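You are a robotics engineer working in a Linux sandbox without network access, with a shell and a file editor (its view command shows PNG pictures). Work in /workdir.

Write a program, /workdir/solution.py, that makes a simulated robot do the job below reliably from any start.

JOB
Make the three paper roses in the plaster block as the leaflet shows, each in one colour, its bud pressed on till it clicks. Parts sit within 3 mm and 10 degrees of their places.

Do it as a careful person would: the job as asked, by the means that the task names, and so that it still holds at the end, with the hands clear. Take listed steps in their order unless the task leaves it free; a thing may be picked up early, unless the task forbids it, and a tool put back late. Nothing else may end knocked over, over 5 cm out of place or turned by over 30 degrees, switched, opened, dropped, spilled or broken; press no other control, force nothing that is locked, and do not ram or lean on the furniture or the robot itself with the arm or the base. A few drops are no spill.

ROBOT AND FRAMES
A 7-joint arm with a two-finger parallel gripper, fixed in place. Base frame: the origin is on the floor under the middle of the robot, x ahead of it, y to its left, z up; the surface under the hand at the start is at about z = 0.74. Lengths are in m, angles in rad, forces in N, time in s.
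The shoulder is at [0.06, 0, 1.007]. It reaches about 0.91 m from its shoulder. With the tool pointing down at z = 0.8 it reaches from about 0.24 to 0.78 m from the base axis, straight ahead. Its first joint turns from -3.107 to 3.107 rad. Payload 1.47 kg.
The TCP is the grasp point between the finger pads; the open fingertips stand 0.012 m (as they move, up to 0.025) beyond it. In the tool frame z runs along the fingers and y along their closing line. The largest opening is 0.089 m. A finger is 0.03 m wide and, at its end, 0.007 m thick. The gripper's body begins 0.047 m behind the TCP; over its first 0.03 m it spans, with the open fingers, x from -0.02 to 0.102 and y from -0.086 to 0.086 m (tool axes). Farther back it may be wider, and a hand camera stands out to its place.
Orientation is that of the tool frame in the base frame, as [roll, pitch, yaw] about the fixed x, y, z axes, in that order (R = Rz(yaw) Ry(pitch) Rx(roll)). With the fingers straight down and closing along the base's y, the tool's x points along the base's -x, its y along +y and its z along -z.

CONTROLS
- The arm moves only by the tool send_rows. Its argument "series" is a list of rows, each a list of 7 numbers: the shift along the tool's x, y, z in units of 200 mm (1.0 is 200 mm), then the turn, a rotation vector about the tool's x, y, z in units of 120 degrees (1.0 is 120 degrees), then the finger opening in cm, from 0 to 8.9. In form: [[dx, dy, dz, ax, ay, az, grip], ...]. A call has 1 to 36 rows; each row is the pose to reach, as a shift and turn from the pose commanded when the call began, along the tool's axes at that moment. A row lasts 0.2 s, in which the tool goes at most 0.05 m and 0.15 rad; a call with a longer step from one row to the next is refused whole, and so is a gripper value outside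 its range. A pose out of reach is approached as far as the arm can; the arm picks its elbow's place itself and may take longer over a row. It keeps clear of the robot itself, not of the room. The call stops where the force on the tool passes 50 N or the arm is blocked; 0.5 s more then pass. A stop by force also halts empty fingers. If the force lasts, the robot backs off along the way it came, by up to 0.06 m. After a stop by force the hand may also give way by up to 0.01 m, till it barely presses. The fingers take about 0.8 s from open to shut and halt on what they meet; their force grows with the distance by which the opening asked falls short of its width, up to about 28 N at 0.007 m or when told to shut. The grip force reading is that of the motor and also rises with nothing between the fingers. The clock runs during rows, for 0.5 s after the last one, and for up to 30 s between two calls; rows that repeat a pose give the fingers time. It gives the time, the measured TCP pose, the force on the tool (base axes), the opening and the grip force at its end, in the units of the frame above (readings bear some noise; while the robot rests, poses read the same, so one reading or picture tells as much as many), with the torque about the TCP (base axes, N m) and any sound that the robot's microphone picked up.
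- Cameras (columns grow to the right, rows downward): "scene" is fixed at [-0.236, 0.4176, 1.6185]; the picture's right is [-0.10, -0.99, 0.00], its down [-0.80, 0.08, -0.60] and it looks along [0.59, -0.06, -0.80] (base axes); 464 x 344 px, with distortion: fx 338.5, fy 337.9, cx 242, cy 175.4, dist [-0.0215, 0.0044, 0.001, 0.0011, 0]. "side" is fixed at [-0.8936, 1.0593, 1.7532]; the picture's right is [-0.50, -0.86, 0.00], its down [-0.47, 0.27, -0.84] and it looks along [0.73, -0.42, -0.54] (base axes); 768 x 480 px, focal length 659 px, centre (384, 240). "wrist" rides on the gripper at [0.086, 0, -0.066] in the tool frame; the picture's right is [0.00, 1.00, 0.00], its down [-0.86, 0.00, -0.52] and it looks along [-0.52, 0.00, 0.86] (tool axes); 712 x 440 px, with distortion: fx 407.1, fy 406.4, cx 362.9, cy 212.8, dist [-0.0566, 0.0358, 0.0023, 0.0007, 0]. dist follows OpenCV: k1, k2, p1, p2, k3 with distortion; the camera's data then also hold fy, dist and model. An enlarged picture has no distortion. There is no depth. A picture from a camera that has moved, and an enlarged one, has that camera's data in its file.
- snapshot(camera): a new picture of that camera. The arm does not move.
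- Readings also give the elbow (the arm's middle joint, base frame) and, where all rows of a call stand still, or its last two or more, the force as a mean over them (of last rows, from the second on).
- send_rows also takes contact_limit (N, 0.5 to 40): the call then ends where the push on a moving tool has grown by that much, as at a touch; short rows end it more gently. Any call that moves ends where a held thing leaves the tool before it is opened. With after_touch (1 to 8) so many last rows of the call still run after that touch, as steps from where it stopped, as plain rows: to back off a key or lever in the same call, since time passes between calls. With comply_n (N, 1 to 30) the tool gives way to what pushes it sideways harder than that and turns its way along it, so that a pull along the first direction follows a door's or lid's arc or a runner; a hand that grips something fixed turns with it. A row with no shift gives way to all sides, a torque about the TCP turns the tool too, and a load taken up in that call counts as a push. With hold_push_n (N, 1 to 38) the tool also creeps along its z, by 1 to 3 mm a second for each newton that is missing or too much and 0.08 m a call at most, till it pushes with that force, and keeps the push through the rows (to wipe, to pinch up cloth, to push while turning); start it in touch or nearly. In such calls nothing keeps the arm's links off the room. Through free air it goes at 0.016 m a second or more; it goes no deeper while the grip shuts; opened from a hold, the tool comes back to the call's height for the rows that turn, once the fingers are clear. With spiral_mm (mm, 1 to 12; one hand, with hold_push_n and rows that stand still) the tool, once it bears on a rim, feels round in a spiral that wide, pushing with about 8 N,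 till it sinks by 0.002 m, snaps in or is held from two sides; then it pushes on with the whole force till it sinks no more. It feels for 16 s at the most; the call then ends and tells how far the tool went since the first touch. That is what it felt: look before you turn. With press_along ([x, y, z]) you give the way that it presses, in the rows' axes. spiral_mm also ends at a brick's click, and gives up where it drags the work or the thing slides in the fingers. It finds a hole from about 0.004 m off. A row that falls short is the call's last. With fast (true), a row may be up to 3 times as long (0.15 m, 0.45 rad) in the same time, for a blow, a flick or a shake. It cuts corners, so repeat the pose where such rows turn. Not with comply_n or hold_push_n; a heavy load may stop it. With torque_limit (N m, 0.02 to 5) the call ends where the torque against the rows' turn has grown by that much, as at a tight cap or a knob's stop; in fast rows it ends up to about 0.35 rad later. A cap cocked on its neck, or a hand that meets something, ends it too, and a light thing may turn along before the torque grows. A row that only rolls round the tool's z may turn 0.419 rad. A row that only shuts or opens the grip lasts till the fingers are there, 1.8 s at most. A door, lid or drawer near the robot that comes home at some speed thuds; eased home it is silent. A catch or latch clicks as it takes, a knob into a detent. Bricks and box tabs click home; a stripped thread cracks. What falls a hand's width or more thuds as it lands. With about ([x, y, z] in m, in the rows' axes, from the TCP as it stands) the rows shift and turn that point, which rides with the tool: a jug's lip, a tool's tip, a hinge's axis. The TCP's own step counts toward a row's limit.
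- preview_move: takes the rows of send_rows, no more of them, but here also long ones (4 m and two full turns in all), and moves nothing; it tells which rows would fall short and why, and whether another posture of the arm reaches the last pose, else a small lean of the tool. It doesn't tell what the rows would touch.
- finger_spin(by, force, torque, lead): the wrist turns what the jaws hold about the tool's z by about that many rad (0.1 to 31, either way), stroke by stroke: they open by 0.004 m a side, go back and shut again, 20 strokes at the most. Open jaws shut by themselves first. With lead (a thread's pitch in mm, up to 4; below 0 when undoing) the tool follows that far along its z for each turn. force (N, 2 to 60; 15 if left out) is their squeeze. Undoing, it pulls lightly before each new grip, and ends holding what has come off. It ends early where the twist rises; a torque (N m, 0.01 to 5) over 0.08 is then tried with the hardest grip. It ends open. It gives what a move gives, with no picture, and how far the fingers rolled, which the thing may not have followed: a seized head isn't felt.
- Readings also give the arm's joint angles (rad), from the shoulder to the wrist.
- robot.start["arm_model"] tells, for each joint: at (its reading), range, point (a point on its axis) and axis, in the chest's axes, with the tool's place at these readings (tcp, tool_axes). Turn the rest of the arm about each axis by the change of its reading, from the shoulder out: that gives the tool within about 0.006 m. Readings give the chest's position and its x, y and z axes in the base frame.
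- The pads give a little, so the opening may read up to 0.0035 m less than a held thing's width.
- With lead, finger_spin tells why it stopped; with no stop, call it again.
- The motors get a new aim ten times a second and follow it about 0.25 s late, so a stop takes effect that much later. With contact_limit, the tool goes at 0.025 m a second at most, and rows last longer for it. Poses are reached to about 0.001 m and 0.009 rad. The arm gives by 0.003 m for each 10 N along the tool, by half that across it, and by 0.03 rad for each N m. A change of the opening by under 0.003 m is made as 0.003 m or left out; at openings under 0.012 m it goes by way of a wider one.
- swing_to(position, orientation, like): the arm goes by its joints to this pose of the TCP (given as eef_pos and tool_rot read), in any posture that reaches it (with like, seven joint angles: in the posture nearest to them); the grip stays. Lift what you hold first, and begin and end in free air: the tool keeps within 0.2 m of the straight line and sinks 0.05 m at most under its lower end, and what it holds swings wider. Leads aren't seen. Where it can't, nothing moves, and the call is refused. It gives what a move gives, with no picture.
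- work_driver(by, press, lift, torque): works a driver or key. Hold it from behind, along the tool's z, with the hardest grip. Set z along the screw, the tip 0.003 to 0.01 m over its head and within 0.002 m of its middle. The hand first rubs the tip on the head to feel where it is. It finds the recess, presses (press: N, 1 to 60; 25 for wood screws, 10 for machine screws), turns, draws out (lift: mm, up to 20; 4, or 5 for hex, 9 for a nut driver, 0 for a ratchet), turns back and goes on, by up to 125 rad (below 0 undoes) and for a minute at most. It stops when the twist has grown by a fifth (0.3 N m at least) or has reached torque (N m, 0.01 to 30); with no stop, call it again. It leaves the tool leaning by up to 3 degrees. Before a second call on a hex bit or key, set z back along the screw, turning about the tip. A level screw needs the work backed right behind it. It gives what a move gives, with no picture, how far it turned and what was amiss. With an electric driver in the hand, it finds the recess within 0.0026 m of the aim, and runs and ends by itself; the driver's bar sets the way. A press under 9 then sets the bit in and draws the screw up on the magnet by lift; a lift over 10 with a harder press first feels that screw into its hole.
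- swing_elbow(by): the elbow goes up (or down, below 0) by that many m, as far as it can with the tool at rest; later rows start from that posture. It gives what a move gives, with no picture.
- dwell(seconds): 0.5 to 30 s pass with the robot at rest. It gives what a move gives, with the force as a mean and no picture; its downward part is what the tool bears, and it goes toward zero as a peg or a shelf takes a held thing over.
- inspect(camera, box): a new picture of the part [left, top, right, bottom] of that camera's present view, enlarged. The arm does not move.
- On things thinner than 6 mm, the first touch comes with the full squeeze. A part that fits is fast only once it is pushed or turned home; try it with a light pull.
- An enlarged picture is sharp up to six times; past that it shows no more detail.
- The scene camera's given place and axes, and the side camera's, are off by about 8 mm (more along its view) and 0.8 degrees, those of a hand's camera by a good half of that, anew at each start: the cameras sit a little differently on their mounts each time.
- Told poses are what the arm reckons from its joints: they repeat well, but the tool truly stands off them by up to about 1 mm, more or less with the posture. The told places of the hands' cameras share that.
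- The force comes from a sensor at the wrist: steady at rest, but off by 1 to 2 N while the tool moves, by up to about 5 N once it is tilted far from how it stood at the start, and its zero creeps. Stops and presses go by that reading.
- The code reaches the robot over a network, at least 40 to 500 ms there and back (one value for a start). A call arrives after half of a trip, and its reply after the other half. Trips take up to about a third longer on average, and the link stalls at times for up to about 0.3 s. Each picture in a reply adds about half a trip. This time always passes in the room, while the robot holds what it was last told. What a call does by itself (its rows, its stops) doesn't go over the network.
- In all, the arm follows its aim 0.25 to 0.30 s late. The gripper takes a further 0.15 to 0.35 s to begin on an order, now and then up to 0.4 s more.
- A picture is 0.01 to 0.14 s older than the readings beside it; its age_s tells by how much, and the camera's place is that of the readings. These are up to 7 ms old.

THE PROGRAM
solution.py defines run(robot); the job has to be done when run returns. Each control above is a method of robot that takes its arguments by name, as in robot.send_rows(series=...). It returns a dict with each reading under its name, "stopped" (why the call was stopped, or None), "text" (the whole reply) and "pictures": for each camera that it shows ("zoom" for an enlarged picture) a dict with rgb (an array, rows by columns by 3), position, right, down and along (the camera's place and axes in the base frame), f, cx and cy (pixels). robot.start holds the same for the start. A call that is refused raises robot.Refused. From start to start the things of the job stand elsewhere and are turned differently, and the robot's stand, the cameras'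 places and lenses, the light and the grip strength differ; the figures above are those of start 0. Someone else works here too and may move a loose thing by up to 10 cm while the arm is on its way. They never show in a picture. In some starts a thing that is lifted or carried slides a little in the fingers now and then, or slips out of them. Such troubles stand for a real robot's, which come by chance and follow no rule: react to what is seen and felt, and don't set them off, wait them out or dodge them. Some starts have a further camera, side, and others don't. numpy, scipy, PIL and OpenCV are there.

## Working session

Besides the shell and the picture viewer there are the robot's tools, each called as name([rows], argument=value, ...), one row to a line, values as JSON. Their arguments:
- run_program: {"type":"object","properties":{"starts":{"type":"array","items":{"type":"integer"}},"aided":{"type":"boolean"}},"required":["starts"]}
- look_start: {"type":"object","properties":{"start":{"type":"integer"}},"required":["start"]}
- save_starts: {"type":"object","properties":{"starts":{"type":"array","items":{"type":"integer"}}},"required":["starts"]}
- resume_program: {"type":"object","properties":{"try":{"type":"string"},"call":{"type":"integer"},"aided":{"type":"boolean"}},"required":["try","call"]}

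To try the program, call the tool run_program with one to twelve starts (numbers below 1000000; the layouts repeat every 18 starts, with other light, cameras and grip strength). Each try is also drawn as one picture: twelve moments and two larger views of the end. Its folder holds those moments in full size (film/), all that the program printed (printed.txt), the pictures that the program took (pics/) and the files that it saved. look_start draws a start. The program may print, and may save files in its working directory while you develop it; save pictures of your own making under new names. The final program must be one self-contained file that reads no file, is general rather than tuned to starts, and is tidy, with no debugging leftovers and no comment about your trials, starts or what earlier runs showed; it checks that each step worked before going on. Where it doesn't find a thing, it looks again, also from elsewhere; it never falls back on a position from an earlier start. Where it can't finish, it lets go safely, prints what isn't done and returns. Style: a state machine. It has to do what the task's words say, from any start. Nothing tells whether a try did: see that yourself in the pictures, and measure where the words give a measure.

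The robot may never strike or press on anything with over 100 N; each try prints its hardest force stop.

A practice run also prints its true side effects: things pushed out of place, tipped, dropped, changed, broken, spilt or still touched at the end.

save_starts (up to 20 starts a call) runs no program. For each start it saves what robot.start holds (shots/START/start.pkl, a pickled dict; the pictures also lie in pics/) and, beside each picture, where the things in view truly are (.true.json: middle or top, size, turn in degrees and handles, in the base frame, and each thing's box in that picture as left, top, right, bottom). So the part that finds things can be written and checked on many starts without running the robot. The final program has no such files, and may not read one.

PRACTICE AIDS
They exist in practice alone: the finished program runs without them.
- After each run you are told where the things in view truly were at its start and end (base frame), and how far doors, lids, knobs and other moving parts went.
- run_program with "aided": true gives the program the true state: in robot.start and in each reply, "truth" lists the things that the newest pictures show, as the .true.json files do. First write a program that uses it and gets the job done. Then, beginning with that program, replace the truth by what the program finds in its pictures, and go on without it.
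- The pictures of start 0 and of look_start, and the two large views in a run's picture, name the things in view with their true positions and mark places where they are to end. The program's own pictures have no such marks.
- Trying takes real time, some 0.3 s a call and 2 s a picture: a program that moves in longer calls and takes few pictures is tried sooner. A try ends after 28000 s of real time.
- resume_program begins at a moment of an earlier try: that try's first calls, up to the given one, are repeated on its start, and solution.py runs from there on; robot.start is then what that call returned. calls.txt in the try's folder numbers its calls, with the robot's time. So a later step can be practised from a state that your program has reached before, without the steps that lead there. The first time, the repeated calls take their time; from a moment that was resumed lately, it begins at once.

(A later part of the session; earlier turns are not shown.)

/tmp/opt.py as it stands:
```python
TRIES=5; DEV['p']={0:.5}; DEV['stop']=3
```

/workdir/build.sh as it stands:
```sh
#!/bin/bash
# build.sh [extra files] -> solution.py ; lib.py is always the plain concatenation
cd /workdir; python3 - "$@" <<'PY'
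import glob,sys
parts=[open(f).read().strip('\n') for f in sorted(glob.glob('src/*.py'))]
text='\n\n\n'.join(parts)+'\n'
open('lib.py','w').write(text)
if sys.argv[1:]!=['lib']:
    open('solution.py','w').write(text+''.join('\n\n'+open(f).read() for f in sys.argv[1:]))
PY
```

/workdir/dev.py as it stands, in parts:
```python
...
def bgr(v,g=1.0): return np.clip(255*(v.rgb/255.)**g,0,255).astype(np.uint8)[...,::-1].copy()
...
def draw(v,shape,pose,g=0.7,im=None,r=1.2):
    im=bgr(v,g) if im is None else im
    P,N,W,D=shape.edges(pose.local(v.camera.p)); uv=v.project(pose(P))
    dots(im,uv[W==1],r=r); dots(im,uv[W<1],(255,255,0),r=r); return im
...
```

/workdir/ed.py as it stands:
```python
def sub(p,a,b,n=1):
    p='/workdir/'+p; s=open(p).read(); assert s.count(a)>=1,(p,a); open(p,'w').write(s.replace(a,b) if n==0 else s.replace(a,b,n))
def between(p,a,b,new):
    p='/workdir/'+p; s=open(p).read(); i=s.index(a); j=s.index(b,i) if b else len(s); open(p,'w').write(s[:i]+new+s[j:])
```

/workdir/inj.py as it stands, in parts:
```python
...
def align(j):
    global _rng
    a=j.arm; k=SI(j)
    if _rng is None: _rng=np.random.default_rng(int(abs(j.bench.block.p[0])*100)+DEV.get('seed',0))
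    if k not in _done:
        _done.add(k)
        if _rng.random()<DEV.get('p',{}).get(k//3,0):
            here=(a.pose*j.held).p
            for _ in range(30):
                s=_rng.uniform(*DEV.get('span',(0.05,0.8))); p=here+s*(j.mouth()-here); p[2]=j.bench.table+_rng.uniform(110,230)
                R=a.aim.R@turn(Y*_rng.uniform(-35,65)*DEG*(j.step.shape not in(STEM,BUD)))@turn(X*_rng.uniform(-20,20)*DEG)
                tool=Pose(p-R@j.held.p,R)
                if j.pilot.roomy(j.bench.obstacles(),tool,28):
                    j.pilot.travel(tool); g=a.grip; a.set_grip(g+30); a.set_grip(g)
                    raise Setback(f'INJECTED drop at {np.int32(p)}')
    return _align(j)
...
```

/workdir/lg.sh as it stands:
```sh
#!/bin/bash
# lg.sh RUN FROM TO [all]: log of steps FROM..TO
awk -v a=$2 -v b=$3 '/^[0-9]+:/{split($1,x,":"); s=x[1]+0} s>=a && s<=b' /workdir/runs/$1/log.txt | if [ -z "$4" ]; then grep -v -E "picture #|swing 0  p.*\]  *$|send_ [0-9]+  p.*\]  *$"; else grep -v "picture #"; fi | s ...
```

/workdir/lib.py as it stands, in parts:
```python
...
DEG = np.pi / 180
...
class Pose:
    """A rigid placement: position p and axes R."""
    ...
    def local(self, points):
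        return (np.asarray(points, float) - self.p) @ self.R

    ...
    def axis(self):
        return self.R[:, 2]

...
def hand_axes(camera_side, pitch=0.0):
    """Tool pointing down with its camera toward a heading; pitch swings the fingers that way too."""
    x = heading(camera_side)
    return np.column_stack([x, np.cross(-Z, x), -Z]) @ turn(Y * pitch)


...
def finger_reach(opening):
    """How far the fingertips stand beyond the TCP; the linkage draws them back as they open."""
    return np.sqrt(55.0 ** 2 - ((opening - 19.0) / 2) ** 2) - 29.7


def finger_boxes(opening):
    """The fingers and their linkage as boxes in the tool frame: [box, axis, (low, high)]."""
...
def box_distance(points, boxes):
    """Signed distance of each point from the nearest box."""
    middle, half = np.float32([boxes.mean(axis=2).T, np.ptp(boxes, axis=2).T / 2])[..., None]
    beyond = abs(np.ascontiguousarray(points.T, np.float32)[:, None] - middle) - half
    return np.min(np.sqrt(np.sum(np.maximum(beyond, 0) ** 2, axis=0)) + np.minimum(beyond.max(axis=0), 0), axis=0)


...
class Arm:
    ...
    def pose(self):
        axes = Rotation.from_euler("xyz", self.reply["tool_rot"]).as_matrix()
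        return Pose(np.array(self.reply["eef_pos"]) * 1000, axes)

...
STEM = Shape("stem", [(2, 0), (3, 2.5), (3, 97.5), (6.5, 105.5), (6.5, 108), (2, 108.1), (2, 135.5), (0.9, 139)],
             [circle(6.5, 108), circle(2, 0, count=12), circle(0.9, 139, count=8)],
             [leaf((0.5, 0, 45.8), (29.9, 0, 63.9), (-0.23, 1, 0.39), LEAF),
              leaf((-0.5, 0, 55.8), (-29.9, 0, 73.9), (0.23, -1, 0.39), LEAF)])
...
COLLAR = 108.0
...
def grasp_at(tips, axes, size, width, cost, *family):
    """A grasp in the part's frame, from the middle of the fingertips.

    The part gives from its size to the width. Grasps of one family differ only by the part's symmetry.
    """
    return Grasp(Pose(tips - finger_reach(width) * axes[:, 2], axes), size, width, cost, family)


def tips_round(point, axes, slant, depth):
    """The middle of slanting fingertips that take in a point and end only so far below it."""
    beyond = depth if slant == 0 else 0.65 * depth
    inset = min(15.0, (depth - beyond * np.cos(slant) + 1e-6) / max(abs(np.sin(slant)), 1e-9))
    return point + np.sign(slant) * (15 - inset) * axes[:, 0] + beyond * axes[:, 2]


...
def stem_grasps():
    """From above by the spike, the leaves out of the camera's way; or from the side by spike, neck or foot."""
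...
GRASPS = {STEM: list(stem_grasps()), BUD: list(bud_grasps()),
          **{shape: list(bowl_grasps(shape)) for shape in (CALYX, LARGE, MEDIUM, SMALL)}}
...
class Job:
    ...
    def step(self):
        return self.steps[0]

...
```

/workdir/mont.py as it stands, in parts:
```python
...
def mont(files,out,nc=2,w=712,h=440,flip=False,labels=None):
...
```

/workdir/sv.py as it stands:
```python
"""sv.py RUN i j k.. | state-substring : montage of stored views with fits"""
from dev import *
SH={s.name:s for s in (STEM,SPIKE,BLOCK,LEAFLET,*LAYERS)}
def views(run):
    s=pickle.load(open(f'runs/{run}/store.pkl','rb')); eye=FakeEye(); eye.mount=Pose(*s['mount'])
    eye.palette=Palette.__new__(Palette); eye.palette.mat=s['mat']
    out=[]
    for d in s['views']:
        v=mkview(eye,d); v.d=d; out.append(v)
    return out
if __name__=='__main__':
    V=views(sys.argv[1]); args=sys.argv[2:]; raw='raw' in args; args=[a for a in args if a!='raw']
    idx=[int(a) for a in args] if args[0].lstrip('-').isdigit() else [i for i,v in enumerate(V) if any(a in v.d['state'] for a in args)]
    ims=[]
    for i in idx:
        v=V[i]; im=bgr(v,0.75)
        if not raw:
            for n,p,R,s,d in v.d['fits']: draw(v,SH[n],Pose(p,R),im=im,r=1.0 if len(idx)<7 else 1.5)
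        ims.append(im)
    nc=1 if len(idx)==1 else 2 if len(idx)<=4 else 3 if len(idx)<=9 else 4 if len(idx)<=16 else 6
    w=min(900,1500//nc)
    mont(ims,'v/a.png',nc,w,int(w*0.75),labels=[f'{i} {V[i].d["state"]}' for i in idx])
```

run_program(starts=[5,6,8,13,14,15])

```text
start 5: the program ran to its end; ended at 453 s after 256 calls; force stops 0; side effects: none; picture: runs/028_start5/film.png
truly, at the start (base frame, m): plaster block middle [0.478, 0.08, 0.765], turned -155.0 degrees; rose stem middle [0.566, 0.47, 0.815], turned -92.0 degrees; green calyx middle [0.467, 0.384, 0.763], turned -92.0 degrees; red large petal ring middle [0.633, 0.464, 0.75], turned -103.0 degrees; red medium petal ring middle [0.436, -0.244, 0.756], turned -91.0 degrees; red small petal ring middle [0.414, 0.381, 0.756], turned -80.0 degrees; rose stem middle [0.558, 0.29, 0.815], turned -92.0 degrees; green calyx middle [0.368, 0.298, 0.763], turned -92.0 degrees; cream large petal ring middle [0.531, 0.386, 0.755], turned -2.0 degrees; cream medium petal ring middle [0.485, -0.409, 0.756], turned -117.0 degrees; cream small petal ring middle [0.473, -0.339, 0.756], turned 85.0 degrees; rose stem middle [0.567, -0.192, 0.815], turned -93.0 degrees; green calyx middle [0.558, -0.372, 0.763], turned -93.0 degrees; pink large petal ring middle [0.373, -0.24, 0.755], turned 86.0 degrees; pink medium petal ring middle [0.366, 0.453, 0.756], turned -71.0 degrees; pink small petal ring middle [0.304, -0.346, 0.751], turned -165.0 degrees
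truly, at the end (base frame, m): plaster block middle [0.478, 0.08, 0.765], turned -155.0 degrees; rose stem middle [0.405, 0.046, 0.824], turned -153.0 degrees; green calyx middle [0.467, 0.384, 0.763], turned -92.0 degrees; red large petal ring middle [0.633, 0.464, 0.75], turned -103.0 degrees; red medium petal ring middle [0.436, -0.244, 0.756], turned -91.0 degrees; red small petal ring middle [0.414, 0.381, 0.756], turned -80.0 degrees; rose stem middle [0.478, 0.08, 0.824], turned -155.0 degrees; green calyx middle [0.368, 0.298, 0.763], turned -92.0 degrees; cream large petal ring middle [0.531, 0.386, 0.755], turned -2.0 degrees; cream medium petal ring middle [0.485, -0.409, 0.756], turned -117.0 degrees; cream small petal ring middle [0.473, -0.339, 0.756], turned 85.0 degrees; rose stem middle [0.551, 0.113, 0.824], turned -155.0 degrees; green calyx middle [0.558, -0.372, 0.763], turned -93.0 degrees; pink large petal ring middle [0.373, -0.24, 0.755], turned 86.0 degrees; pink medium petal ring middle [0.366, 0.453, 0.756], turned -71.0 degrees; pink small petal ring middle [0.304, -0.346, 0.751], turned -165.0 degrees
SETBACK 2:align stem call 130: INJECTED drop at [467 209 954]
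END left 18 calls 256 pictures 87 t 452 real 586 cpu 74

start 6: the program ran to its end; ended at 286 s after 145 calls; force stops 0; side effects: none; picture: runs/028_start6/film.png
truly, at the start (base frame, m): plaster block middle [0.495, -0.036, 0.765], turned 152.0 degrees; rose stem middle [0.548, 0.381, 0.815], turned -92.0 degrees; green calyx middle [0.45, 0.294, 0.763], turned -92.0 degrees; red large petal ring middle [0.604, 0.151, 0.752], turned 63.0 degrees; red medium petal ring middle [0.59, -0.272, 0.756], turned -17.0 degrees; red small petal ring middle [0.41, 0.235, 0.756], turned -18.0 degrees; rose stem middle [0.542, 0.201, 0.815], turned -92.0 degrees; green calyx middle [0.352, 0.207, 0.763], turned -92.0 degrees; cream large petal ring middle [0.545, 0.291, 0.767], turned -92.0 degrees; cream medium petal ring middle [0.366, -0.25, 0.756], turned 172.0 degrees; cream small petal ring middle [0.481, -0.327, 0.756], turned -146.0 degrees; rose stem middle [0.545, -0.19, 0.815], turned -89.0 degrees; green calyx middle [0.548, -0.37, 0.763], turned -89.0 degrees; pink large petal ring middle [0.355, -0.342, 0.755], turned 53.0 degrees; pink medium petal ring middle [0.391, 0.31, 0.756], turned -8.0 degrees; pink small petal ring middle [0.513, -0.443, 0.752], turned -179.0 degrees
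truly, at the end (base frame, m): plaster block middle [0.495, -0.036, 0.765], turned 152.0 degrees; rose stem middle [0.495, -0.036, 0.824], turned -28.0 degrees; green calyx middle [0.45, 0.294, 0.763], turned -92.0 degrees; red large petal ring middle [0.604, 0.151, 0.752], turned 63.0 degrees; red medium petal ring middle [0.59, -0.272, 0.756], turned -17.0 degrees; red small petal ring middle [0.41, 0.235, 0.756], turned -18.0 degrees; rose stem middle [0.565, -0.073, 0.824], turned -28.0 degrees; green calyx middle [0.352, 0.207, 0.763], turned -92.0 degrees; cream large petal ring middle [0.545, 0.291, 0.767], turned -92.0 degrees; cream medium petal ring middle [0.366, -0.25, 0.756], turned 172.0 degrees; cream small petal ring middle [0.481, -0.327, 0.756], turned -146.0 degrees; rose stem middle [0.424, 0.001, 0.824], turned -28.0 degrees; green calyx middle [0.548, -0.37, 0.763], turned -89.0 degrees; pink large petal ring middle [0.355, -0.342, 0.755], turned 53.0 degrees; pink medium petal ring middle [0.391, 0.31, 0.756], turned -8.0 degrees; pink small petal ring middle [0.513, -0.443, 0.752], turned -179.0 degrees
END left 18 calls 145 pictures 49 t 285 real 359 cpu 42

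start 8: the program ran to its end; ended at 761 s after 469 calls; force stops 0; side effects: none; picture: runs/028_start8/film.png
truly, at the start (base frame, m): plaster block middle [0.491, -0.032, 0.765], turned -7.0 degrees; rose stem middle [0.531, 0.372, 0.815], turned -92.0 degrees; green calyx middle [0.433, 0.285, 0.763], turned -92.0 degrees; red large petal ring middle [0.469, 0.156, 0.755], turned -1.0 degrees; red medium petal ring middle [0.612, -0.467, 0.753], turned 95.0 degrees; red small petal ring middle [0.571, 0.145, 0.756], turned 105.0 degrees; rose stem middle [0.524, 0.192, 0.815], turned -92.0 degrees; green calyx middle [0.335, 0.199, 0.763], turned -92.0 degrees; cream large petal ring middle [0.528, 0.282, 0.767], turned -92.0 degrees; cream medium petal ring middle [0.482, -0.444, 0.756], turned -155.0 degrees; cream small petal ring middle [0.588, -0.306, 0.756], turned 52.0 degrees; rose stem middle [0.539, -0.282, 0.815], turned -87.0 degrees; green calyx middle [0.548, -0.462, 0.763], turned -87.0 degrees; pink large petal ring middle [0.337, -0.345, 0.755], turned 149.0 degrees; pink medium petal ring middle [0.361, 0.295, 0.756], turned 174.0 degrees; pink small petal ring middle [0.347, -0.504, 0.756], turned -21.0 degrees
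truly, at the end (base frame, m): plaster block middle [0.491, -0.032, 0.765], turned -7.0 degrees; rose stem middle [0.49, -0.032, 0.824], turned -7.0 degrees; green calyx middle [0.433, 0.285, 0.763], turned -92.0 degrees; red large petal ring middle [0.469, 0.156, 0.755], turned -1.0 degrees; red medium petal ring middle [0.612, -0.467, 0.753], turned 95.0 degrees; red small petal ring middle [0.571, 0.145, 0.756], turned 105.0 degrees; rose stem middle [0.412, -0.022, 0.824], turned -7.0 degrees; green calyx middle [0.335, 0.199, 0.763], turned -92.0 degrees; cream large petal ring middle [0.528, 0.282, 0.767], turned -92.0 degrees; cream medium petal ring middle [0.482, -0.444, 0.756], turned -155.0 degrees; cream small petal ring middle [0.588, -0.306, 0.756], turned 52.0 degrees; rose stem middle [0.585, -0.112, 0.748], turned -67.0 degrees; green calyx middle [0.548, -0.462, 0.763], turned -87.0 degrees; pink large petal ring middle [0.337, -0.345, 0.755], turned 149.0 degrees; pink medium petal ring middle [0.361, 0.295, 0.756], turned 174.0 degrees; pink small petal ring middle [0.347, -0.504, 0.756], turned -21.0 degrees
SETBACK 1:align stem call 103: INJECTED drop at [ 516 -165  949]
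SETBACK 2:grasp stem call 191: the fingers did not close on the part
SETBACK 2:grasp stem call 230: the fingers can't get at the part
SETBACK 2:grasp stem call 276: the fingers did not close on the part
SETBACK 2:grasp stem call 340: the fingers did not close on the part
SETBACK 2:grasp stem call 405: the fingers did not close on the part
SETBACK 2:grasp stem call 468: the fingers did not close on the part
GAVE UP stem 2
END left 12 calls 469 pictures 169 t 761 real 1019 cpu 174

start 13: the program ran to its end; ended at 589 s after 330 calls; force stops 0; side effects: none; picture: runs/028_start13/film.png
truly, at the start (base frame, m): plaster block middle [0.469, 0.003, 0.765], turned -40.0 degrees; rose stem middle [0.569, 0.417, 0.815], turned -100.0 degrees; green calyx middle [0.46, 0.344, 0.763], turned -100.0 degrees; red large petal ring middle [0.47, 0.226, 0.755], turned 55.0 degrees; red medium petal ring middle [0.619, -0.329, 0.754], turned 29.0 degrees; red small petal ring middle [0.389, 0.488, 0.756], turned 128.0 degrees; rose stem middle [0.539, 0.239, 0.815], turned -100.0 degrees; green calyx middle [0.352, 0.271, 0.763], turned -100.0 degrees; cream large petal ring middle [0.554, 0.328, 0.767], turned -100.0 degrees; cream medium petal ring middle [0.526, -0.35, 0.756], turned 110.0 degrees; cream small petal ring middle [0.457, -0.356, 0.756], turned -146.0 degrees; rose stem middle [0.567, -0.251, 0.815], turned -98.0 degrees; green calyx middle [0.544, -0.43, 0.763], turned -98.0 degrees; pink large petal ring middle [0.473, -0.239, 0.767], turned -98.0 degrees; pink medium petal ring middle [0.598, 0.194, 0.751], turned 25.0 degrees; pink small petal ring middle [0.343, -0.292, 0.756], turned 176.0 degrees
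truly, at the end (base frame, m): plaster block middle [0.469, 0.003, 0.765], turned -40.0 degrees; rose stem middle [0.531, -0.049, 0.824], turned -40.0 degrees; green calyx middle [0.46, 0.344, 0.763], turned -100.0 degrees; red large petal ring middle [0.469, 0.226, 0.755], turned 55.0 degrees; red medium petal ring middle [0.619, -0.329, 0.754], turned 29.0 degrees; red small petal ring middle [0.389, 0.488, 0.756], turned 127.0 degrees; rose stem middle [0.469, 0.003, 0.824], turned -39.0 degrees; green calyx middle [0.351, 0.271, 0.763], turned -100.0 degrees; cream large petal ring middle [0.54, 0.327, 0.763], turned -106.0 degrees; cream medium petal ring middle [0.526, -0.35, 0.756], turned 110.0 degrees; cream small petal ring middle [0.457, -0.356, 0.756], turned -146.0 degrees; rose stem middle [0.407, 0.054, 0.824], turned -40.0 degrees; green calyx middle [0.544, -0.43, 0.763], turned -98.0 degrees; pink large petal ring middle [0.473, -0.239, 0.767], turned -98.0 degrees; pink medium petal ring middle [0.598, 0.194, 0.751], turned 25.0 degrees; pink small petal ring middle [0.343, -0.292, 0.756], turned 176.0 degrees
SETBACK 1:align stem call 93: INJECTED drop at [555 362 926]
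SETBACK 1:grasp stem call 137: the part is no longer where it was
SETBACK 2:insert stem call 291: the part does not go into its place
END left 18 calls 330 pictures 105 t 588 real 781 cpu 119

start 14: the program ran to its end; ended at 774 s after 501 calls; force stops 0; side effects: none; picture: runs/028_start14/film.png
truly, at the start (base frame, m): plaster block middle [0.434, -0.057, 0.765], turned 4.0 degrees; rose stem middle [0.513, 0.322, 0.815], turned -104.0 degrees; green calyx middle [0.399, 0.258, 0.763], turned -104.0 degrees; red large petal ring middle [0.403, 0.151, 0.755], turned -17.0 degrees; red medium petal ring middle [0.536, -0.246, 0.756], turned -92.0 degrees; red small petal ring middle [0.373, 0.374, 0.756], turned -141.0 degrees; rose stem middle [0.469, 0.147, 0.815], turned -104.0 degrees; green calyx middle [0.285, 0.193, 0.763], turned -104.0 degrees; cream large petal ring middle [0.491, 0.235, 0.767], turned -104.0 degrees; cream medium petal ring middle [0.294, -0.366, 0.756], turned 105.0 degrees; cream small petal ring middle [0.388, -0.269, 0.756], turned 141.0 degrees; rose stem middle [0.493, -0.25, 0.815], turned -90.0 degrees; green calyx middle [0.493, -0.43, 0.763], turned -90.0 degrees; pink large petal ring middle [0.4, -0.444, 0.756], turned 30.0 degrees; pink medium petal ring middle [0.252, 0.319, 0.753], turned -36.0 degrees; pink small petal ring middle [0.265, -0.44, 0.756], turned -149.0 degrees
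truly, at the end (base frame, m): plaster block middle [0.434, -0.057, 0.765], turned 4.0 degrees; rose stem middle [0.444, -0.3, 0.754], turned 152.0 degrees; green calyx middle [0.399, 0.258, 0.763], turned -104.0 degrees; red large petal ring middle [0.403, 0.151, 0.755], turned -17.0 degrees; red medium petal ring middle [0.536, -0.246, 0.756], turned -92.0 degrees; red small petal ring middle [0.373, 0.374, 0.756], turned -141.0 degrees; rose stem middle [0.433, -0.056, 0.824], turned -175.0 degrees; green calyx middle [0.285, 0.193, 0.763], turned -104.0 degrees; cream large petal ring middle [0.486, 0.249, 0.763], turned -86.0 degrees; cream medium petal ring middle [0.294, -0.366, 0.756], turned 105.0 degrees; cream small petal ring middle [0.388, -0.269, 0.756], turned 141.0 degrees; rose stem middle [0.513, -0.051, 0.824], turned -176.0 degrees; green calyx middle [0.493, -0.43, 0.763], turned -90.0 degrees; pink large petal ring middle [0.4, -0.444, 0.756], turned 30.0 degrees; pink medium petal ring middle [0.252, 0.319, 0.753], turned -36.0 degrees; pink small petal ring middle [0.265, -0.44, 0.756], turned -149.0 degrees
SETBACK 2:align stem call 134: INJECTED drop at [473 219 885]
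SETBACK 2:grasp stem call 233: the fingers met something on the way to the part
SETBACK 2:grasp stem call 342: the fingers met something on the way to the part
SETBACK 2:grasp stem call 388: the fingers met something on the way to the part
SETBACK 2:grasp stem call 434: the fingers met something on the way to the part
SETBACK 2:grasp stem call 500: the fingers met something on the way to the part
GAVE UP stem 2
END left 12 calls 501 pictures 178 t 774 real 1065 cpu 191

start 15: the program ran to its end; ended at 846 s after 475 calls; force stops 0; side effects: none; picture: runs/028_start15/film.png
truly, at the start (base frame, m): plaster block middle [0.354, 0.404, 0.765], turned 172.0 degrees; rose stem middle [0.069, 0.733, 0.815], turned -31.0 degrees; green calyx middle [0.096, 0.605, 0.763], turned -31.0 degrees; red large petal ring middle [0.025, 0.535, 0.756], turned -173.0 degrees; red medium petal ring middle [0.474, 0.118, 0.756], turned 36.0 degrees; red small petal ring middle [-0.027, 0.69, 0.752], turned -164.0 degrees; rose stem middle [0.223, 0.639, 0.815], turned -31.0 degrees; green calyx middle [0.124, 0.477, 0.763], turned -31.0 degrees; cream large petal ring middle [0.146, 0.686, 0.767], turned -31.0 degrees; cream medium petal ring middle [0.595, 0.143, 0.756], turned 35.0 degrees; cream small petal ring middle [0.393, 0.152, 0.756], turned 47.0 degrees; rose stem middle [0.523, 0.306, 0.815], turned -34.0 degrees; green calyx middle [0.673, 0.207, 0.763], turned -34.0 degrees; pink large petal ring middle [0.596, 0.227, 0.755], turned -36.0 degrees; pink medium petal ring middle [-0.075, 0.612, 0.752], turned 132.0 degrees; pink small petal ring middle [0.577, 0.009, 0.756], turned -12.0 degrees
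truly, at the end (base frame, m): plaster block middle [0.354, 0.404, 0.765], turned 172.0 degrees; rose stem middle [0.275, 0.415, 0.825], turned -7.0 degrees; green calyx middle [0.096, 0.605, 0.763], turned -31.0 degrees; red large petal ring middle [0.025, 0.535, 0.756], turned -173.0 degrees; red medium petal ring middle [0.474, 0.118, 0.756], turned 36.0 degrees; red small petal ring middle [-0.027, 0.69, 0.752], turned -164.0 degrees; rose stem middle [0.355, 0.404, 0.824], turned -8.0 degrees; green calyx middle [0.124, 0.477, 0.763], turned -31.0 degrees; cream large petal ring middle [0.146, 0.686, 0.767], turned -31.0 degrees; cream medium petal ring middle [0.595, 0.143, 0.756], turned 35.0 degrees; cream small petal ring middle [0.393, 0.152, 0.756], turned 47.0 degrees; rose stem middle [0.525, 0.247, 0.754], turned 121.0 degrees; green calyx middle [0.673, 0.207, 0.763], turned -34.0 degrees; pink large petal ring middle [0.596, 0.227, 0.755], turned -36.0 degrees; pink medium petal ring middle [-0.075, 0.612, 0.752], turned 132.0 degrees; pink small petal ring middle [0.577, 0.009, 0.756], turned -12.0 degrees
SETBACK 0:align stem call 62: INJECTED drop at [441 342 897]
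SETBACK 2:grasp stem call 171: stopped in row 4: the held thing left the tool; the commanded pose is now the measured one
SETBACK 2:grasp stem call 219: the fingers did not close on the part
SETBACK 2:grasp stem call 267: the fingers did not close on the part
SETBACK 2:align stem call 334: INJECTED drop at [432 377 933]
SETBACK 2:verify stem call 374: the part is not on its place
SETBACK 2:grasp stem call 474: the fingers met something on the way to the part
GAVE UP stem 2
END left 12 calls 475 pictures 177 t 846 real 1080 cpu 169
```

```bash
cd /workdir; for r in 8 15; do echo == $r; ./lg.sh 028_start$r 2 2 all | grep -A9 -E "choose_grasp" | grep -v -E "swing|^--|recover|survey" | sed -n 9,42p | cut -c1-170; done
```

```text
== 8
 192 send_ 6 p [ 519.9 -132.3 788.6] w 0.0/19 F [ 0.5 -0.2 -0.2] STOP 3: the held thing left the tool; the commanded pose is now the measured one 
 choose_grasp (0.7s) cost 4.3 open 19 in part: [ 0. 26.22 121.25] tilt 110.0 spin 90.0 tool [ 528.45 -131.42 771.23] tilt 157.1 spin 22.2
 269 send_ 2 p [ 517.5 -140. 909.2] w 18.9/0 F [ 0.2 -0.3 -0.3] 
 272 send_ 3 p [ 512.2 -139. 812.3] w 18.9/0 F [ 0.1 -0.3 0.1] 
 fit stem #[96] sup 0.77 det 0.73 n 249 [637.54 -74.79 751.19] tilt 92.1 spin -63.4 moved [0.31 0.43 1.04] 2.2deg
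 274 send_ 2 p [ 520.3 -135.6 796.4] w 18.9/0 F [ 0.3 -0.3 -0.1] 
 275 send_ 9 {'contact_limit': 4} p [ 529.4 -131.5 773.2] w 18.9/0 F [ 0.4 -0.2 -0.1] 
 276 send_ 2 p [ 529.4 -131.6 773.3] w 0.0/19 F [ 0.4 -0.2 -0.1] STOP 2: the held thing left the tool; the commanded pose is now the measured one 
SETBACK 2:grasp stem call 276: the fingers did not close on the part
 choose_grasp (0.7s) cost 4.3 open 19 in part: [ 0. 26.22 121.25] tilt 110.0 spin -90.0 tool [ 529.61 -131.85 770.88] tilt 157.2 spin -158.7
 335 send_ 2 p [ 519.2 -142.3 913.6] w 18.9/0 F [ 0.4 -0.2 -0.4] 
 336 send_ 7 p [ 514.1 -139.5 812.1] w 18.9/0 F [ 0.2 -0.3 -0.3] 
 fit stem #[120] sup 0.75 det 0.00 n 135 [637.9 -74.4 750.46] tilt 92.4 spin -60.5 moved [0.05 0.3 0.32] 0.4deg
 338 send_ 2 p [ 520.9 -135.7 794.7] w 18.9/0 F [ 0.5 -0.3 -0.1] 
 339 send_ 9 {'contact_limit': 4} p [ 529.8 -132.1 770.8] w 18.9/0 F [ 0.1 -0.3 -0.3] 
 340 send_ 2 p [ 529.6 -131.9 772.9] w 0.0/18 F [-0.4 -0.5 2.5] 
SETBACK 2:grasp stem call 340: the fingers did not close on the part
 341 send_ 6 p [ 523.8 -134.7 787. ] w 0.0/20 F [ 0.3 -0.3 -0.5] STOP 3: the held thing left the tool; the commanded pose is now the measured one 
 choose_grasp (0.8s) cost 4.3 open 19 in part: [ 0. 26.22 121.25] tilt 110.0 spin 90.0 tool [ 531.58 -132.97 771.09] tilt 157.2 spin 24.5
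 398 send_ 2 p [ 521.6 -140. 909.3] w 18.9/0 F [ 0.1 -0.3 -0.7] 
 401 send_ 3 p [ 516.1 -140.7 812.9] w 18.9/0 F [ 0. -0.4 -0.4] 
 fit stem #[144] sup 0.78 det 0.73 n 249 [638.63 -72.94 751.38] tilt 92.1 spin -61.6 moved [0.16 0.33 1.4 ] 2.1deg
 403 send_ 2 p [ 523.6 -137.5 795.6] w 18.9/0 F [ 0.1 -0.2 -0.7] 
 404 send_ 9 {'contact_limit': 4} p [ 532.8 -133.1 773. ] w 18.9/0 F [ 0.1 -0.4 -0.4] 
 405 send_ 2 p [ 532.8 -133. 773.3] w 0.0/18 F [ 0. -0.3 0.1] 
SETBACK 2:grasp stem call 405: the fingers did not close on the part
 choose_grasp (0.8s) cost 4.3 open 19 in part: [ 0. 26.22 121.25] tilt 110.0 spin -90.0 tool [ 532.91 -133.45 770.81] tilt 157.0 spin -155.9
 463 send_ 2 p [ 519.9 -139.8 908.8] w 18.9/0 F [ 0.3 -0.3 -0.6] 
 464 send_ 8 p [ 517.1 -141.9 812. ] w 18.9/0 F [ 0.2 -0.5 -0.6] 
 fit stem #[168] sup 0.74 det 0.00 n 135 [637.88 -70.5 750.68] tilt 92.5 spin -57.4 moved [-0.13 0.12 0.38] 0.5deg
 466 send_ 2 p [ 524.5 -137.9 793.7] w 18.9/0 F [ 0.2 -0.5 -0.5] 
 467 send_ 9 {'contact_limit': 4} p [ 533.2 -133.2 771. ] w 18.9/0 F [ 0.2 -0.6 -0.5] 
 468 send_ 2 p [ 533.2 -133.9 772.7] w 0.0/18 F [-0.6 -1.2 3.3] 
SETBACK 2:grasp stem call 468: the fingers did not close on the part
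== 15
 212 send_ 2 p [435.5 280.7 902. ] w 18.7/0 F [-0.5 -0.1 0. ] 
 215 send_ 3 p [293.2 315.5 812. ] w 18.7/0 F [-0.9 0.4 -0.6] 
 fit stem #[79] sup 0.77 det 0.75 n 241 [426.4 358.96 750.75] tilt 92.5 spin -73.1 moved [-0.21 0.66 0.96] 1.5deg
 217 send_ 2 p [300.5 317.4 794.5] w 18.7/0 F [-0.6 0.2 -0.2] 
 218 send_ 9 {'contact_limit': 4} p [310.1 320.2 772.2] w 18.7/0 F [-0.8 0.2 -0.2] 
 219 send_ 2 p [310. 320.7 772.5] w 0.0/19 F [-1.4 0.9 3.4] 
SETBACK 2:grasp stem call 219: the fingers did not close on the part
 choose_grasp (1.0s) cost 4.3 open 19 in part: [ 0. 26.22 121.25] tilt 110.0 spin -90.0 tool [312.03 321.01 770.08] tilt 157.3 spin -163.1
 259 send_ 2 p [432. 282.9 902.1] w 18.7/0 F [-0.5 0. 0.4] 
 263 send_ 3 p [295. 316.2 811.7] w 18.7/0 F [-0.5 0.3 -0.2] 
 fit stem #[97] sup 0.81 det 0.00 n 134 [428.63 358.36 748.97] tilt 91.9 spin -72.0 moved [0.02 0.04 0.25] 0.8deg
 265 send_ 2 p [303. 318. 794.2] w 18.7/0 F [-0.8 0.4 -0.7] 
 266 send_ 9 {'contact_limit': 4} p [312.4 320.9 770.8] w 18.7/0 F [-0.7 0.6 -0.6] 
 267 send_ 2 p [312.6 321.7 772.8] w 0.0/19 F [-1.4 0.7 3.7] 
 choose_grasp (1.0s) cost 4.3 open 19 in part: [ 0. 22.59 125. ] tilt 90.0 spin 90.0 tool [310.49 320.89 766.37] tilt 177.2 spin -0.7
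 322 send_ 2 p [435.5 282.4 897.6] w 18.7/0 F [-0.7 0.2 0.2] 
 324 send_ 3 p [308.6 320.7 811.2] w 18.7/0 F [-0.2 0. -0.7] 
 fit stem #[121] sup 0.81 det 0.43 n 174 [431.02 356.02 750.75] tilt 92.7 spin -73.9 moved [-0.52 0.35 0.99] 0.5deg
 326 send_ 2 p [308.7 321.1 792.2] w 18.7/0 F [ 0.1 0.1 -0.6] 
 327 send_ 9 {'contact_limit': 4} p [309.9 321. 766.8] w 18.7/0 F [-0.1 0.2 -0.5] 
 328 send_ 2 p [309.8 320.9 766.9] w 4.0/22 F [-0.1 0.2 -0.4] 
 329 send_ 6 p [309.8 321.3 822.2] w 4.0/23 F [-0.1 0.2 -1. ] 
 held stem #[122] sup 0.63 det 0.00 n 56 [431.04 357.06 807.45] tilt 93.7 spin -74.0 moved [0.06 0.76 0.23] 1.0deg
 choose_grasp (0.8s) cost 6.3 open 16 in part: [-13.17 -22.81 25.71] tilt 70.0 spin 60.0 tool [414.88 312.07 772.08] tilt 148.4 spin 45.0
 414 send_ 2 p [448.8 270.2 897.9] w 16.0/0 F [-0.8 0.5 0.2] 
 417 send_ 3 p [420.9 288.9 810.4] w 16.0/0 F [-0.5 0. 0.2] 
 fit stem #[157] sup 0.72 det 0.74 n 194 [444.26 314.07 750.31] tilt 92.3 spin 71.3 moved [-0.01 -0.4 0.95] 1.9deg
 419 send_ 2 p [417.8 298.1 793.6] w 16.0/0 F [-0.6 0.2 0.2] 
 420 send_ 9 {'contact_limit': 4} p [415.1 311.3 772.6] w 16.0/0 F [-0.6 0.2 -0.1] 
 421 send_ 2 p [415. 311.1 772.5] w 5.9/24 F [-0.5 0.2 0. ] 
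 422 send_ 6 p [414.7 310.9 827.6] w 5.9/24 F [-0.1 -0.3 -0.2] 
 choose_grasp (0.9s) cost 5.3 open 21 in part: [ -0. -26.34 80.29] tilt 110.0 spin 90.0 tool [510.64 241.66 777.95] tilt 157.2 spin -168.6
 470 send_ 2 p [510. 184.2 901.8] w 21.2/0 F [-1.3 0.6 0. ] 
 471 send_ 4 p [494.6 234.9 819.1] w 21.2/0 F [-0.7 0.4 -0.3] 
```

```bash
cd /workdir; cat > sg.py <<'E'
"""sg.py RUN:idx ... montage over several runs"""
from sv import *
ims=[];lab=[];C={}
for a in sys.argv[1:]:
    run,idx=a.split(':'); V=C.get(run) or C.setdefault(run,views(run))
    for i in idx.split(','):
        v=V[int(i)]; im=bgr(v,.75)
        for n,p,R,s,d in v.d['fits'][-1:]: draw(v,SH[n],Pose(p,R),im=im,r=.9)
        ims.append(im); lab.append(f'{run[4:]} {i} {v.d["state"]}')
nc=min(len(ims),3 if len(ims)<10 else 4); w=1400//nc if nc>1 else 700
mont(ims,'v/a.png',nc,w,int(w*.66),labels=lab)
E
for r in 8 14 15; do echo $r; grep -E "fit stem" runs/028_start$r/log.txt | cut -c1-22 | tr -d '\n'; echo; done; ./lg.sh 028_start14 2 2 | grep -v -E "swing|fit block|spots|recover|survey|standing" | sed -n 8,34p | cut -c1-170
```

```text
8
   fit stem #[24] sup    fit stem #[33] sup    fit stem #[52] sup    fit stem #[61] sup    fit stem #[96] sup    fit stem #[120] sup   fit stem #[144] sup   fit stem #[168] sup
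14
   fit stem #[24] sup    fit stem #[33] sup    fit stem #[42] sup    fit stem #[61] sup    fit stem #[80] sup    fit stem #[98] sup    fit stem #[117] sup   fit stem #[135] sup   fit stem #[153] sup   fit stem #[177] sup
15
   fit stem #[24] sup    fit stem #[43] sup    fit stem #[52] sup    fit stem #[61] sup    fit stem #[79] sup    fit stem #[97] sup    fit stem #[121] sup   fit stem #[157] sup   fit stem #[176] sup
2:align stem 2 call 131 t 191 real 271
 133 send_ 2 p [ 463.1 192. 1020.3] w 29.9/0 F [-0.1 0.3 0.1] ['heard: thud']
SETBACK 2:align stem call 134: INJECTED drop at [473 219 885]
2:locate stem 2 call 168 t 229 real 335
 lying stem #[59, 60] sup 0.74 det 0.69 n 601 [427.2 207.96 748.78] tilt 83.1 spin -53.6 
2:grasp stem 2 call 173 t 244 real 354
 choose_grasp (1.0s) cost 4.0 open 21 in part: [ 6.22 -23.22 20.24] tilt 110.0 spin -75.0 tool [439.61 219.97 775.04] tilt 166.5 spin -157.4
 fit stem #[61] sup 0.83 det 0.73 n 199 [426.68 206.62 750.38] tilt 84.1 spin -55.9 moved [-0.48 -1.2 0.46] 2.6deg
 178 send_ 9 {'contact_limit': 4} p [439.1 219.8 776.1] w 20.7/0 F [-0.2 0.5 0.1] 
 held stem #[62] sup 0.89 det 0.79 n 148 [425.95 207.56 805.64] tilt 83.6 spin -56.7 moved [-0.18 0.69 0.57] 0.8deg
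 measure_held (0.0s) held [-11.41 0.16 29.08] axis [ 0.94 0. -0.33]
2:align stem 2 call 181 t 262 real 371
2:align stem 2 call 181 t 262 real 371
2:set_down stem 2 call 181 t 262 real 371
 185 send_ 21 {'contact_limit': 2.5} p [ 397.7 -376.6 784.8] w 5.5/27 F [-1. -0.6 2.1] 
2:locate stem 2 call 220 t 310 real 451
 lying stem #[78, 79] sup 0.75 det 0.74 n 603 [ 374.89 -375.17 755.77] tilt 92.4 spin -86.8 
2:grasp stem 2 call 225 t 330 real 470
 choose_grasp (1.1s) cost 5.3 open 21 in part: [ -0. -26.34 80.29] tilt 110.0 spin 90.0 tool [ 456.14 -379. 778.63] tilt 157.2 spin -23.5
 fit stem #[80] sup 0.88 det 0.00 n 125 [ 373.71 -374.22 756.07] tilt 92.3 spin -86.9 moved [-1.17 0.92 0.43] 0.1deg
 233 send_ 9 {'contact_limit': 4} p [ 456.9 -379.3 783.9] w 21.2/0 F [-0.5 0. 1.4] STOP 9 
SETBACK 2:grasp stem call 233: the fingers met something on the way to the part
2:locate stem 2 call 269 t 385 real 549
 lying stem #[96, 97] sup 0.76 det 0.75 n 600 [ 374.21 -374.9 755.87] tilt 92.6 spin -86.9 
2:grasp stem 2 call 275 t 410 real 570
 choose_grasp (1.1s) cost 4.3 open 19 in part: [ -0. -26.22 121.25] tilt 110.0 spin 90.0 tool [ 496.46 -379.67 776.4 ] tilt 156.9 spin -23.3
 fit stem #[98] sup 0.82 det 0.00 n 132 [ 372.95 -374.02 755.31] tilt 92.0 spin -87.0 moved [-1.23 0.76 0.19] 0.6deg
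```

```bash
cd /workdir; python3 - <<'E'
from ed import *
between('src/h_grasp.py','def stem_grasps','def bud_grasps','''def stem_grasps():
    """From above by the spike, the leaves out of the camera's way; or from the side by collar, spike or foot."""
    for side, pitch in itertools.product((90, 70, 110, 50, 130, -90, -70, -110, -50, -130), (0, 15, -15, 30, 45)):
        yield grasp_at((COLLAR + 4 + 6.5 * abs(np.tan(pitch * DEG))) * Z, hand_axes(side * DEG, pitch * DEG), 20, 4,
                       abs(pitch) / 15 + abs(abs(side) - 90) / 60, side, pitch)
    holds = [(COLLAR - 1, 13, 5.5, pitch, 2 + abs(pitch - 50) / 20) for pitch in (50, 70, 110, 130)]
    holds += [(height, width, depth, 90, 9 - depth) for height, width in ((98, 13), (115, 13), (125, 4), (20, 6))
              for depth in (4.5, 2.2)]
    for (height, width, depth, pitch, cost), side, sign in itertools.product(holds, range(0, 360, 15), (1, -1)):
        axes = hand_axes(side * DEG, sign * pitch * DEG)
        yield grasp_at(tips_round(height * Z, axes, sign * (pitch - 90) * DEG, depth), axes, width + 2, width,
                       cost + (sign > 0), side, sign * pitch, height)


''')
E
./build.sh lib; python3 - <<'E'
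from lib import *
np.set_printoptions(precision=2,suppress=True)
seen={}
for g in GRASPS[STEM][50:]:
    loc=g.pose.local(np.r_[STEM.surface.reshape(-1,3),STEM.points])
    d=min(box_distance(loc,finger_boxes(g.width)).min(),box_distance(loc,finger_boxes(g.size+12)).min())
    c=g.pose.local(107*Z)-finger_reach(g.width)*Z
    k=g.family[1:]+(g.cost,)
    if k not in seen: seen[k]=[d,c,g.pose.R[:,0][2],g.pose.axis[2]]
    seen[k][0]=min(seen[k][0],d)
for k,v in seen.items(): print(k,'%.1f'%v[0],v[1],'cam up %.2f axis %.2f'%tuple(v[2:]))
E
```

```text
(50, 107.0, 3.0) 0.0 [10.7   0.   -3.58] cam up 0.77 axis -0.64
(-50, 107.0, 2.0) 0.0 [-10.7    0.    -3.58] cam up -0.77 axis -0.64
(70, 107.0, 4.0) 0.0 [ 8.74  0.   -3.58] cam up 0.94 axis -0.34
(-70, 107.0, 3.0) 0.0 [-8.74  0.   -3.58] cam up -0.94 axis -0.34
(110, 107.0, 6.0) 0.0 [-8.74  0.   -3.57] cam up 0.94 axis 0.34
(-110, 107.0, 5.0) 0.0 [ 8.74  0.   -3.57] cam up -0.94 axis 0.34
(130, 107.0, 7.0) 0.0 [-10.7    0.    -3.57] cam up 0.77 axis 0.64
(-130, 107.0, 6.0) 0.0 [10.7   0.   -3.57] cam up -0.77 axis 0.64
(90, 98, 5.5) 0.0 [ 9.   0.  -4.5] cam up 1.00 axis -0.00
(-90, 98, 4.5) 0.0 [-9.   0.  -4.5] cam up -1.00 axis -0.00
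(90, 98, 7.8) 0.0 [ 9.   0.  -2.2] cam up 1.00 axis -0.00
(-90, 98, 6.8) 0.0 [-9.   0.  -2.2] cam up -1.00 axis -0.00
(90, 115, 5.5) 0.0 [-8.   0.  -4.5] cam up 1.00 axis -0.00
(-90, 115, 4.5) 0.0 [ 8.   0.  -4.5] cam up -1.00 axis -0.00
(90, 115, 7.8) 0.0 [-8.   0.  -2.2] cam up 1.00 axis -0.00
(-90, 115, 6.8) 0.0 [ 8.   0.  -2.2] cam up -1.00 axis -0.00
(90, 125, 5.5) 0.0 [-18.    0.   -4.5] cam up 1.00 axis -0.00
(-90, 125, 4.5) 0.0 [18.   0.  -4.5] cam up -1.00 axis -0.00
(90, 125, 7.8) 0.0 [-18.    0.   -2.2] cam up 1.00 axis -0.00
(-90, 125, 6.8) 0.0 [18.   0.  -2.2] cam up -1.00 axis -0.00
(90, 20, 5.5) 0.0 [87.   0.  -4.5] cam up 1.00 axis -0.00
(-90, 20, 4.5) 0.0 [-87.    0.   -4.5] cam up -1.00 axis -0.00
(90, 20, 7.8) 0.0 [87.   0.  -2.2] cam up 1.00 axis -0.00
(-90, 20, 6.8) 0.0 [-87.    0.   -2.2] cam up -1.00 axis -0.00
```

```bash
cd /workdir; python3 - <<'E'
from ed import *
sub('src/h_grasp.py','''                       cost + (sign > 0), side''','''                       cost, side''')
sub('inj.py','''    if k not in _done:
        _done.add(k)
''','''    if k not in _done and not (j.step.shape is STEM and j.part.pose.tilt>.5):
        _done.add(k)
''')
E
echo "TRIES=4; DEV['p']={0:.6}; DEV['stop']=3; DEV['seed']=1" > /tmp/opt.py; ./build.sh dev_run.py inj.py /tmp/opt.py; python3 -c "import solution"
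```

```text
(no output)
```

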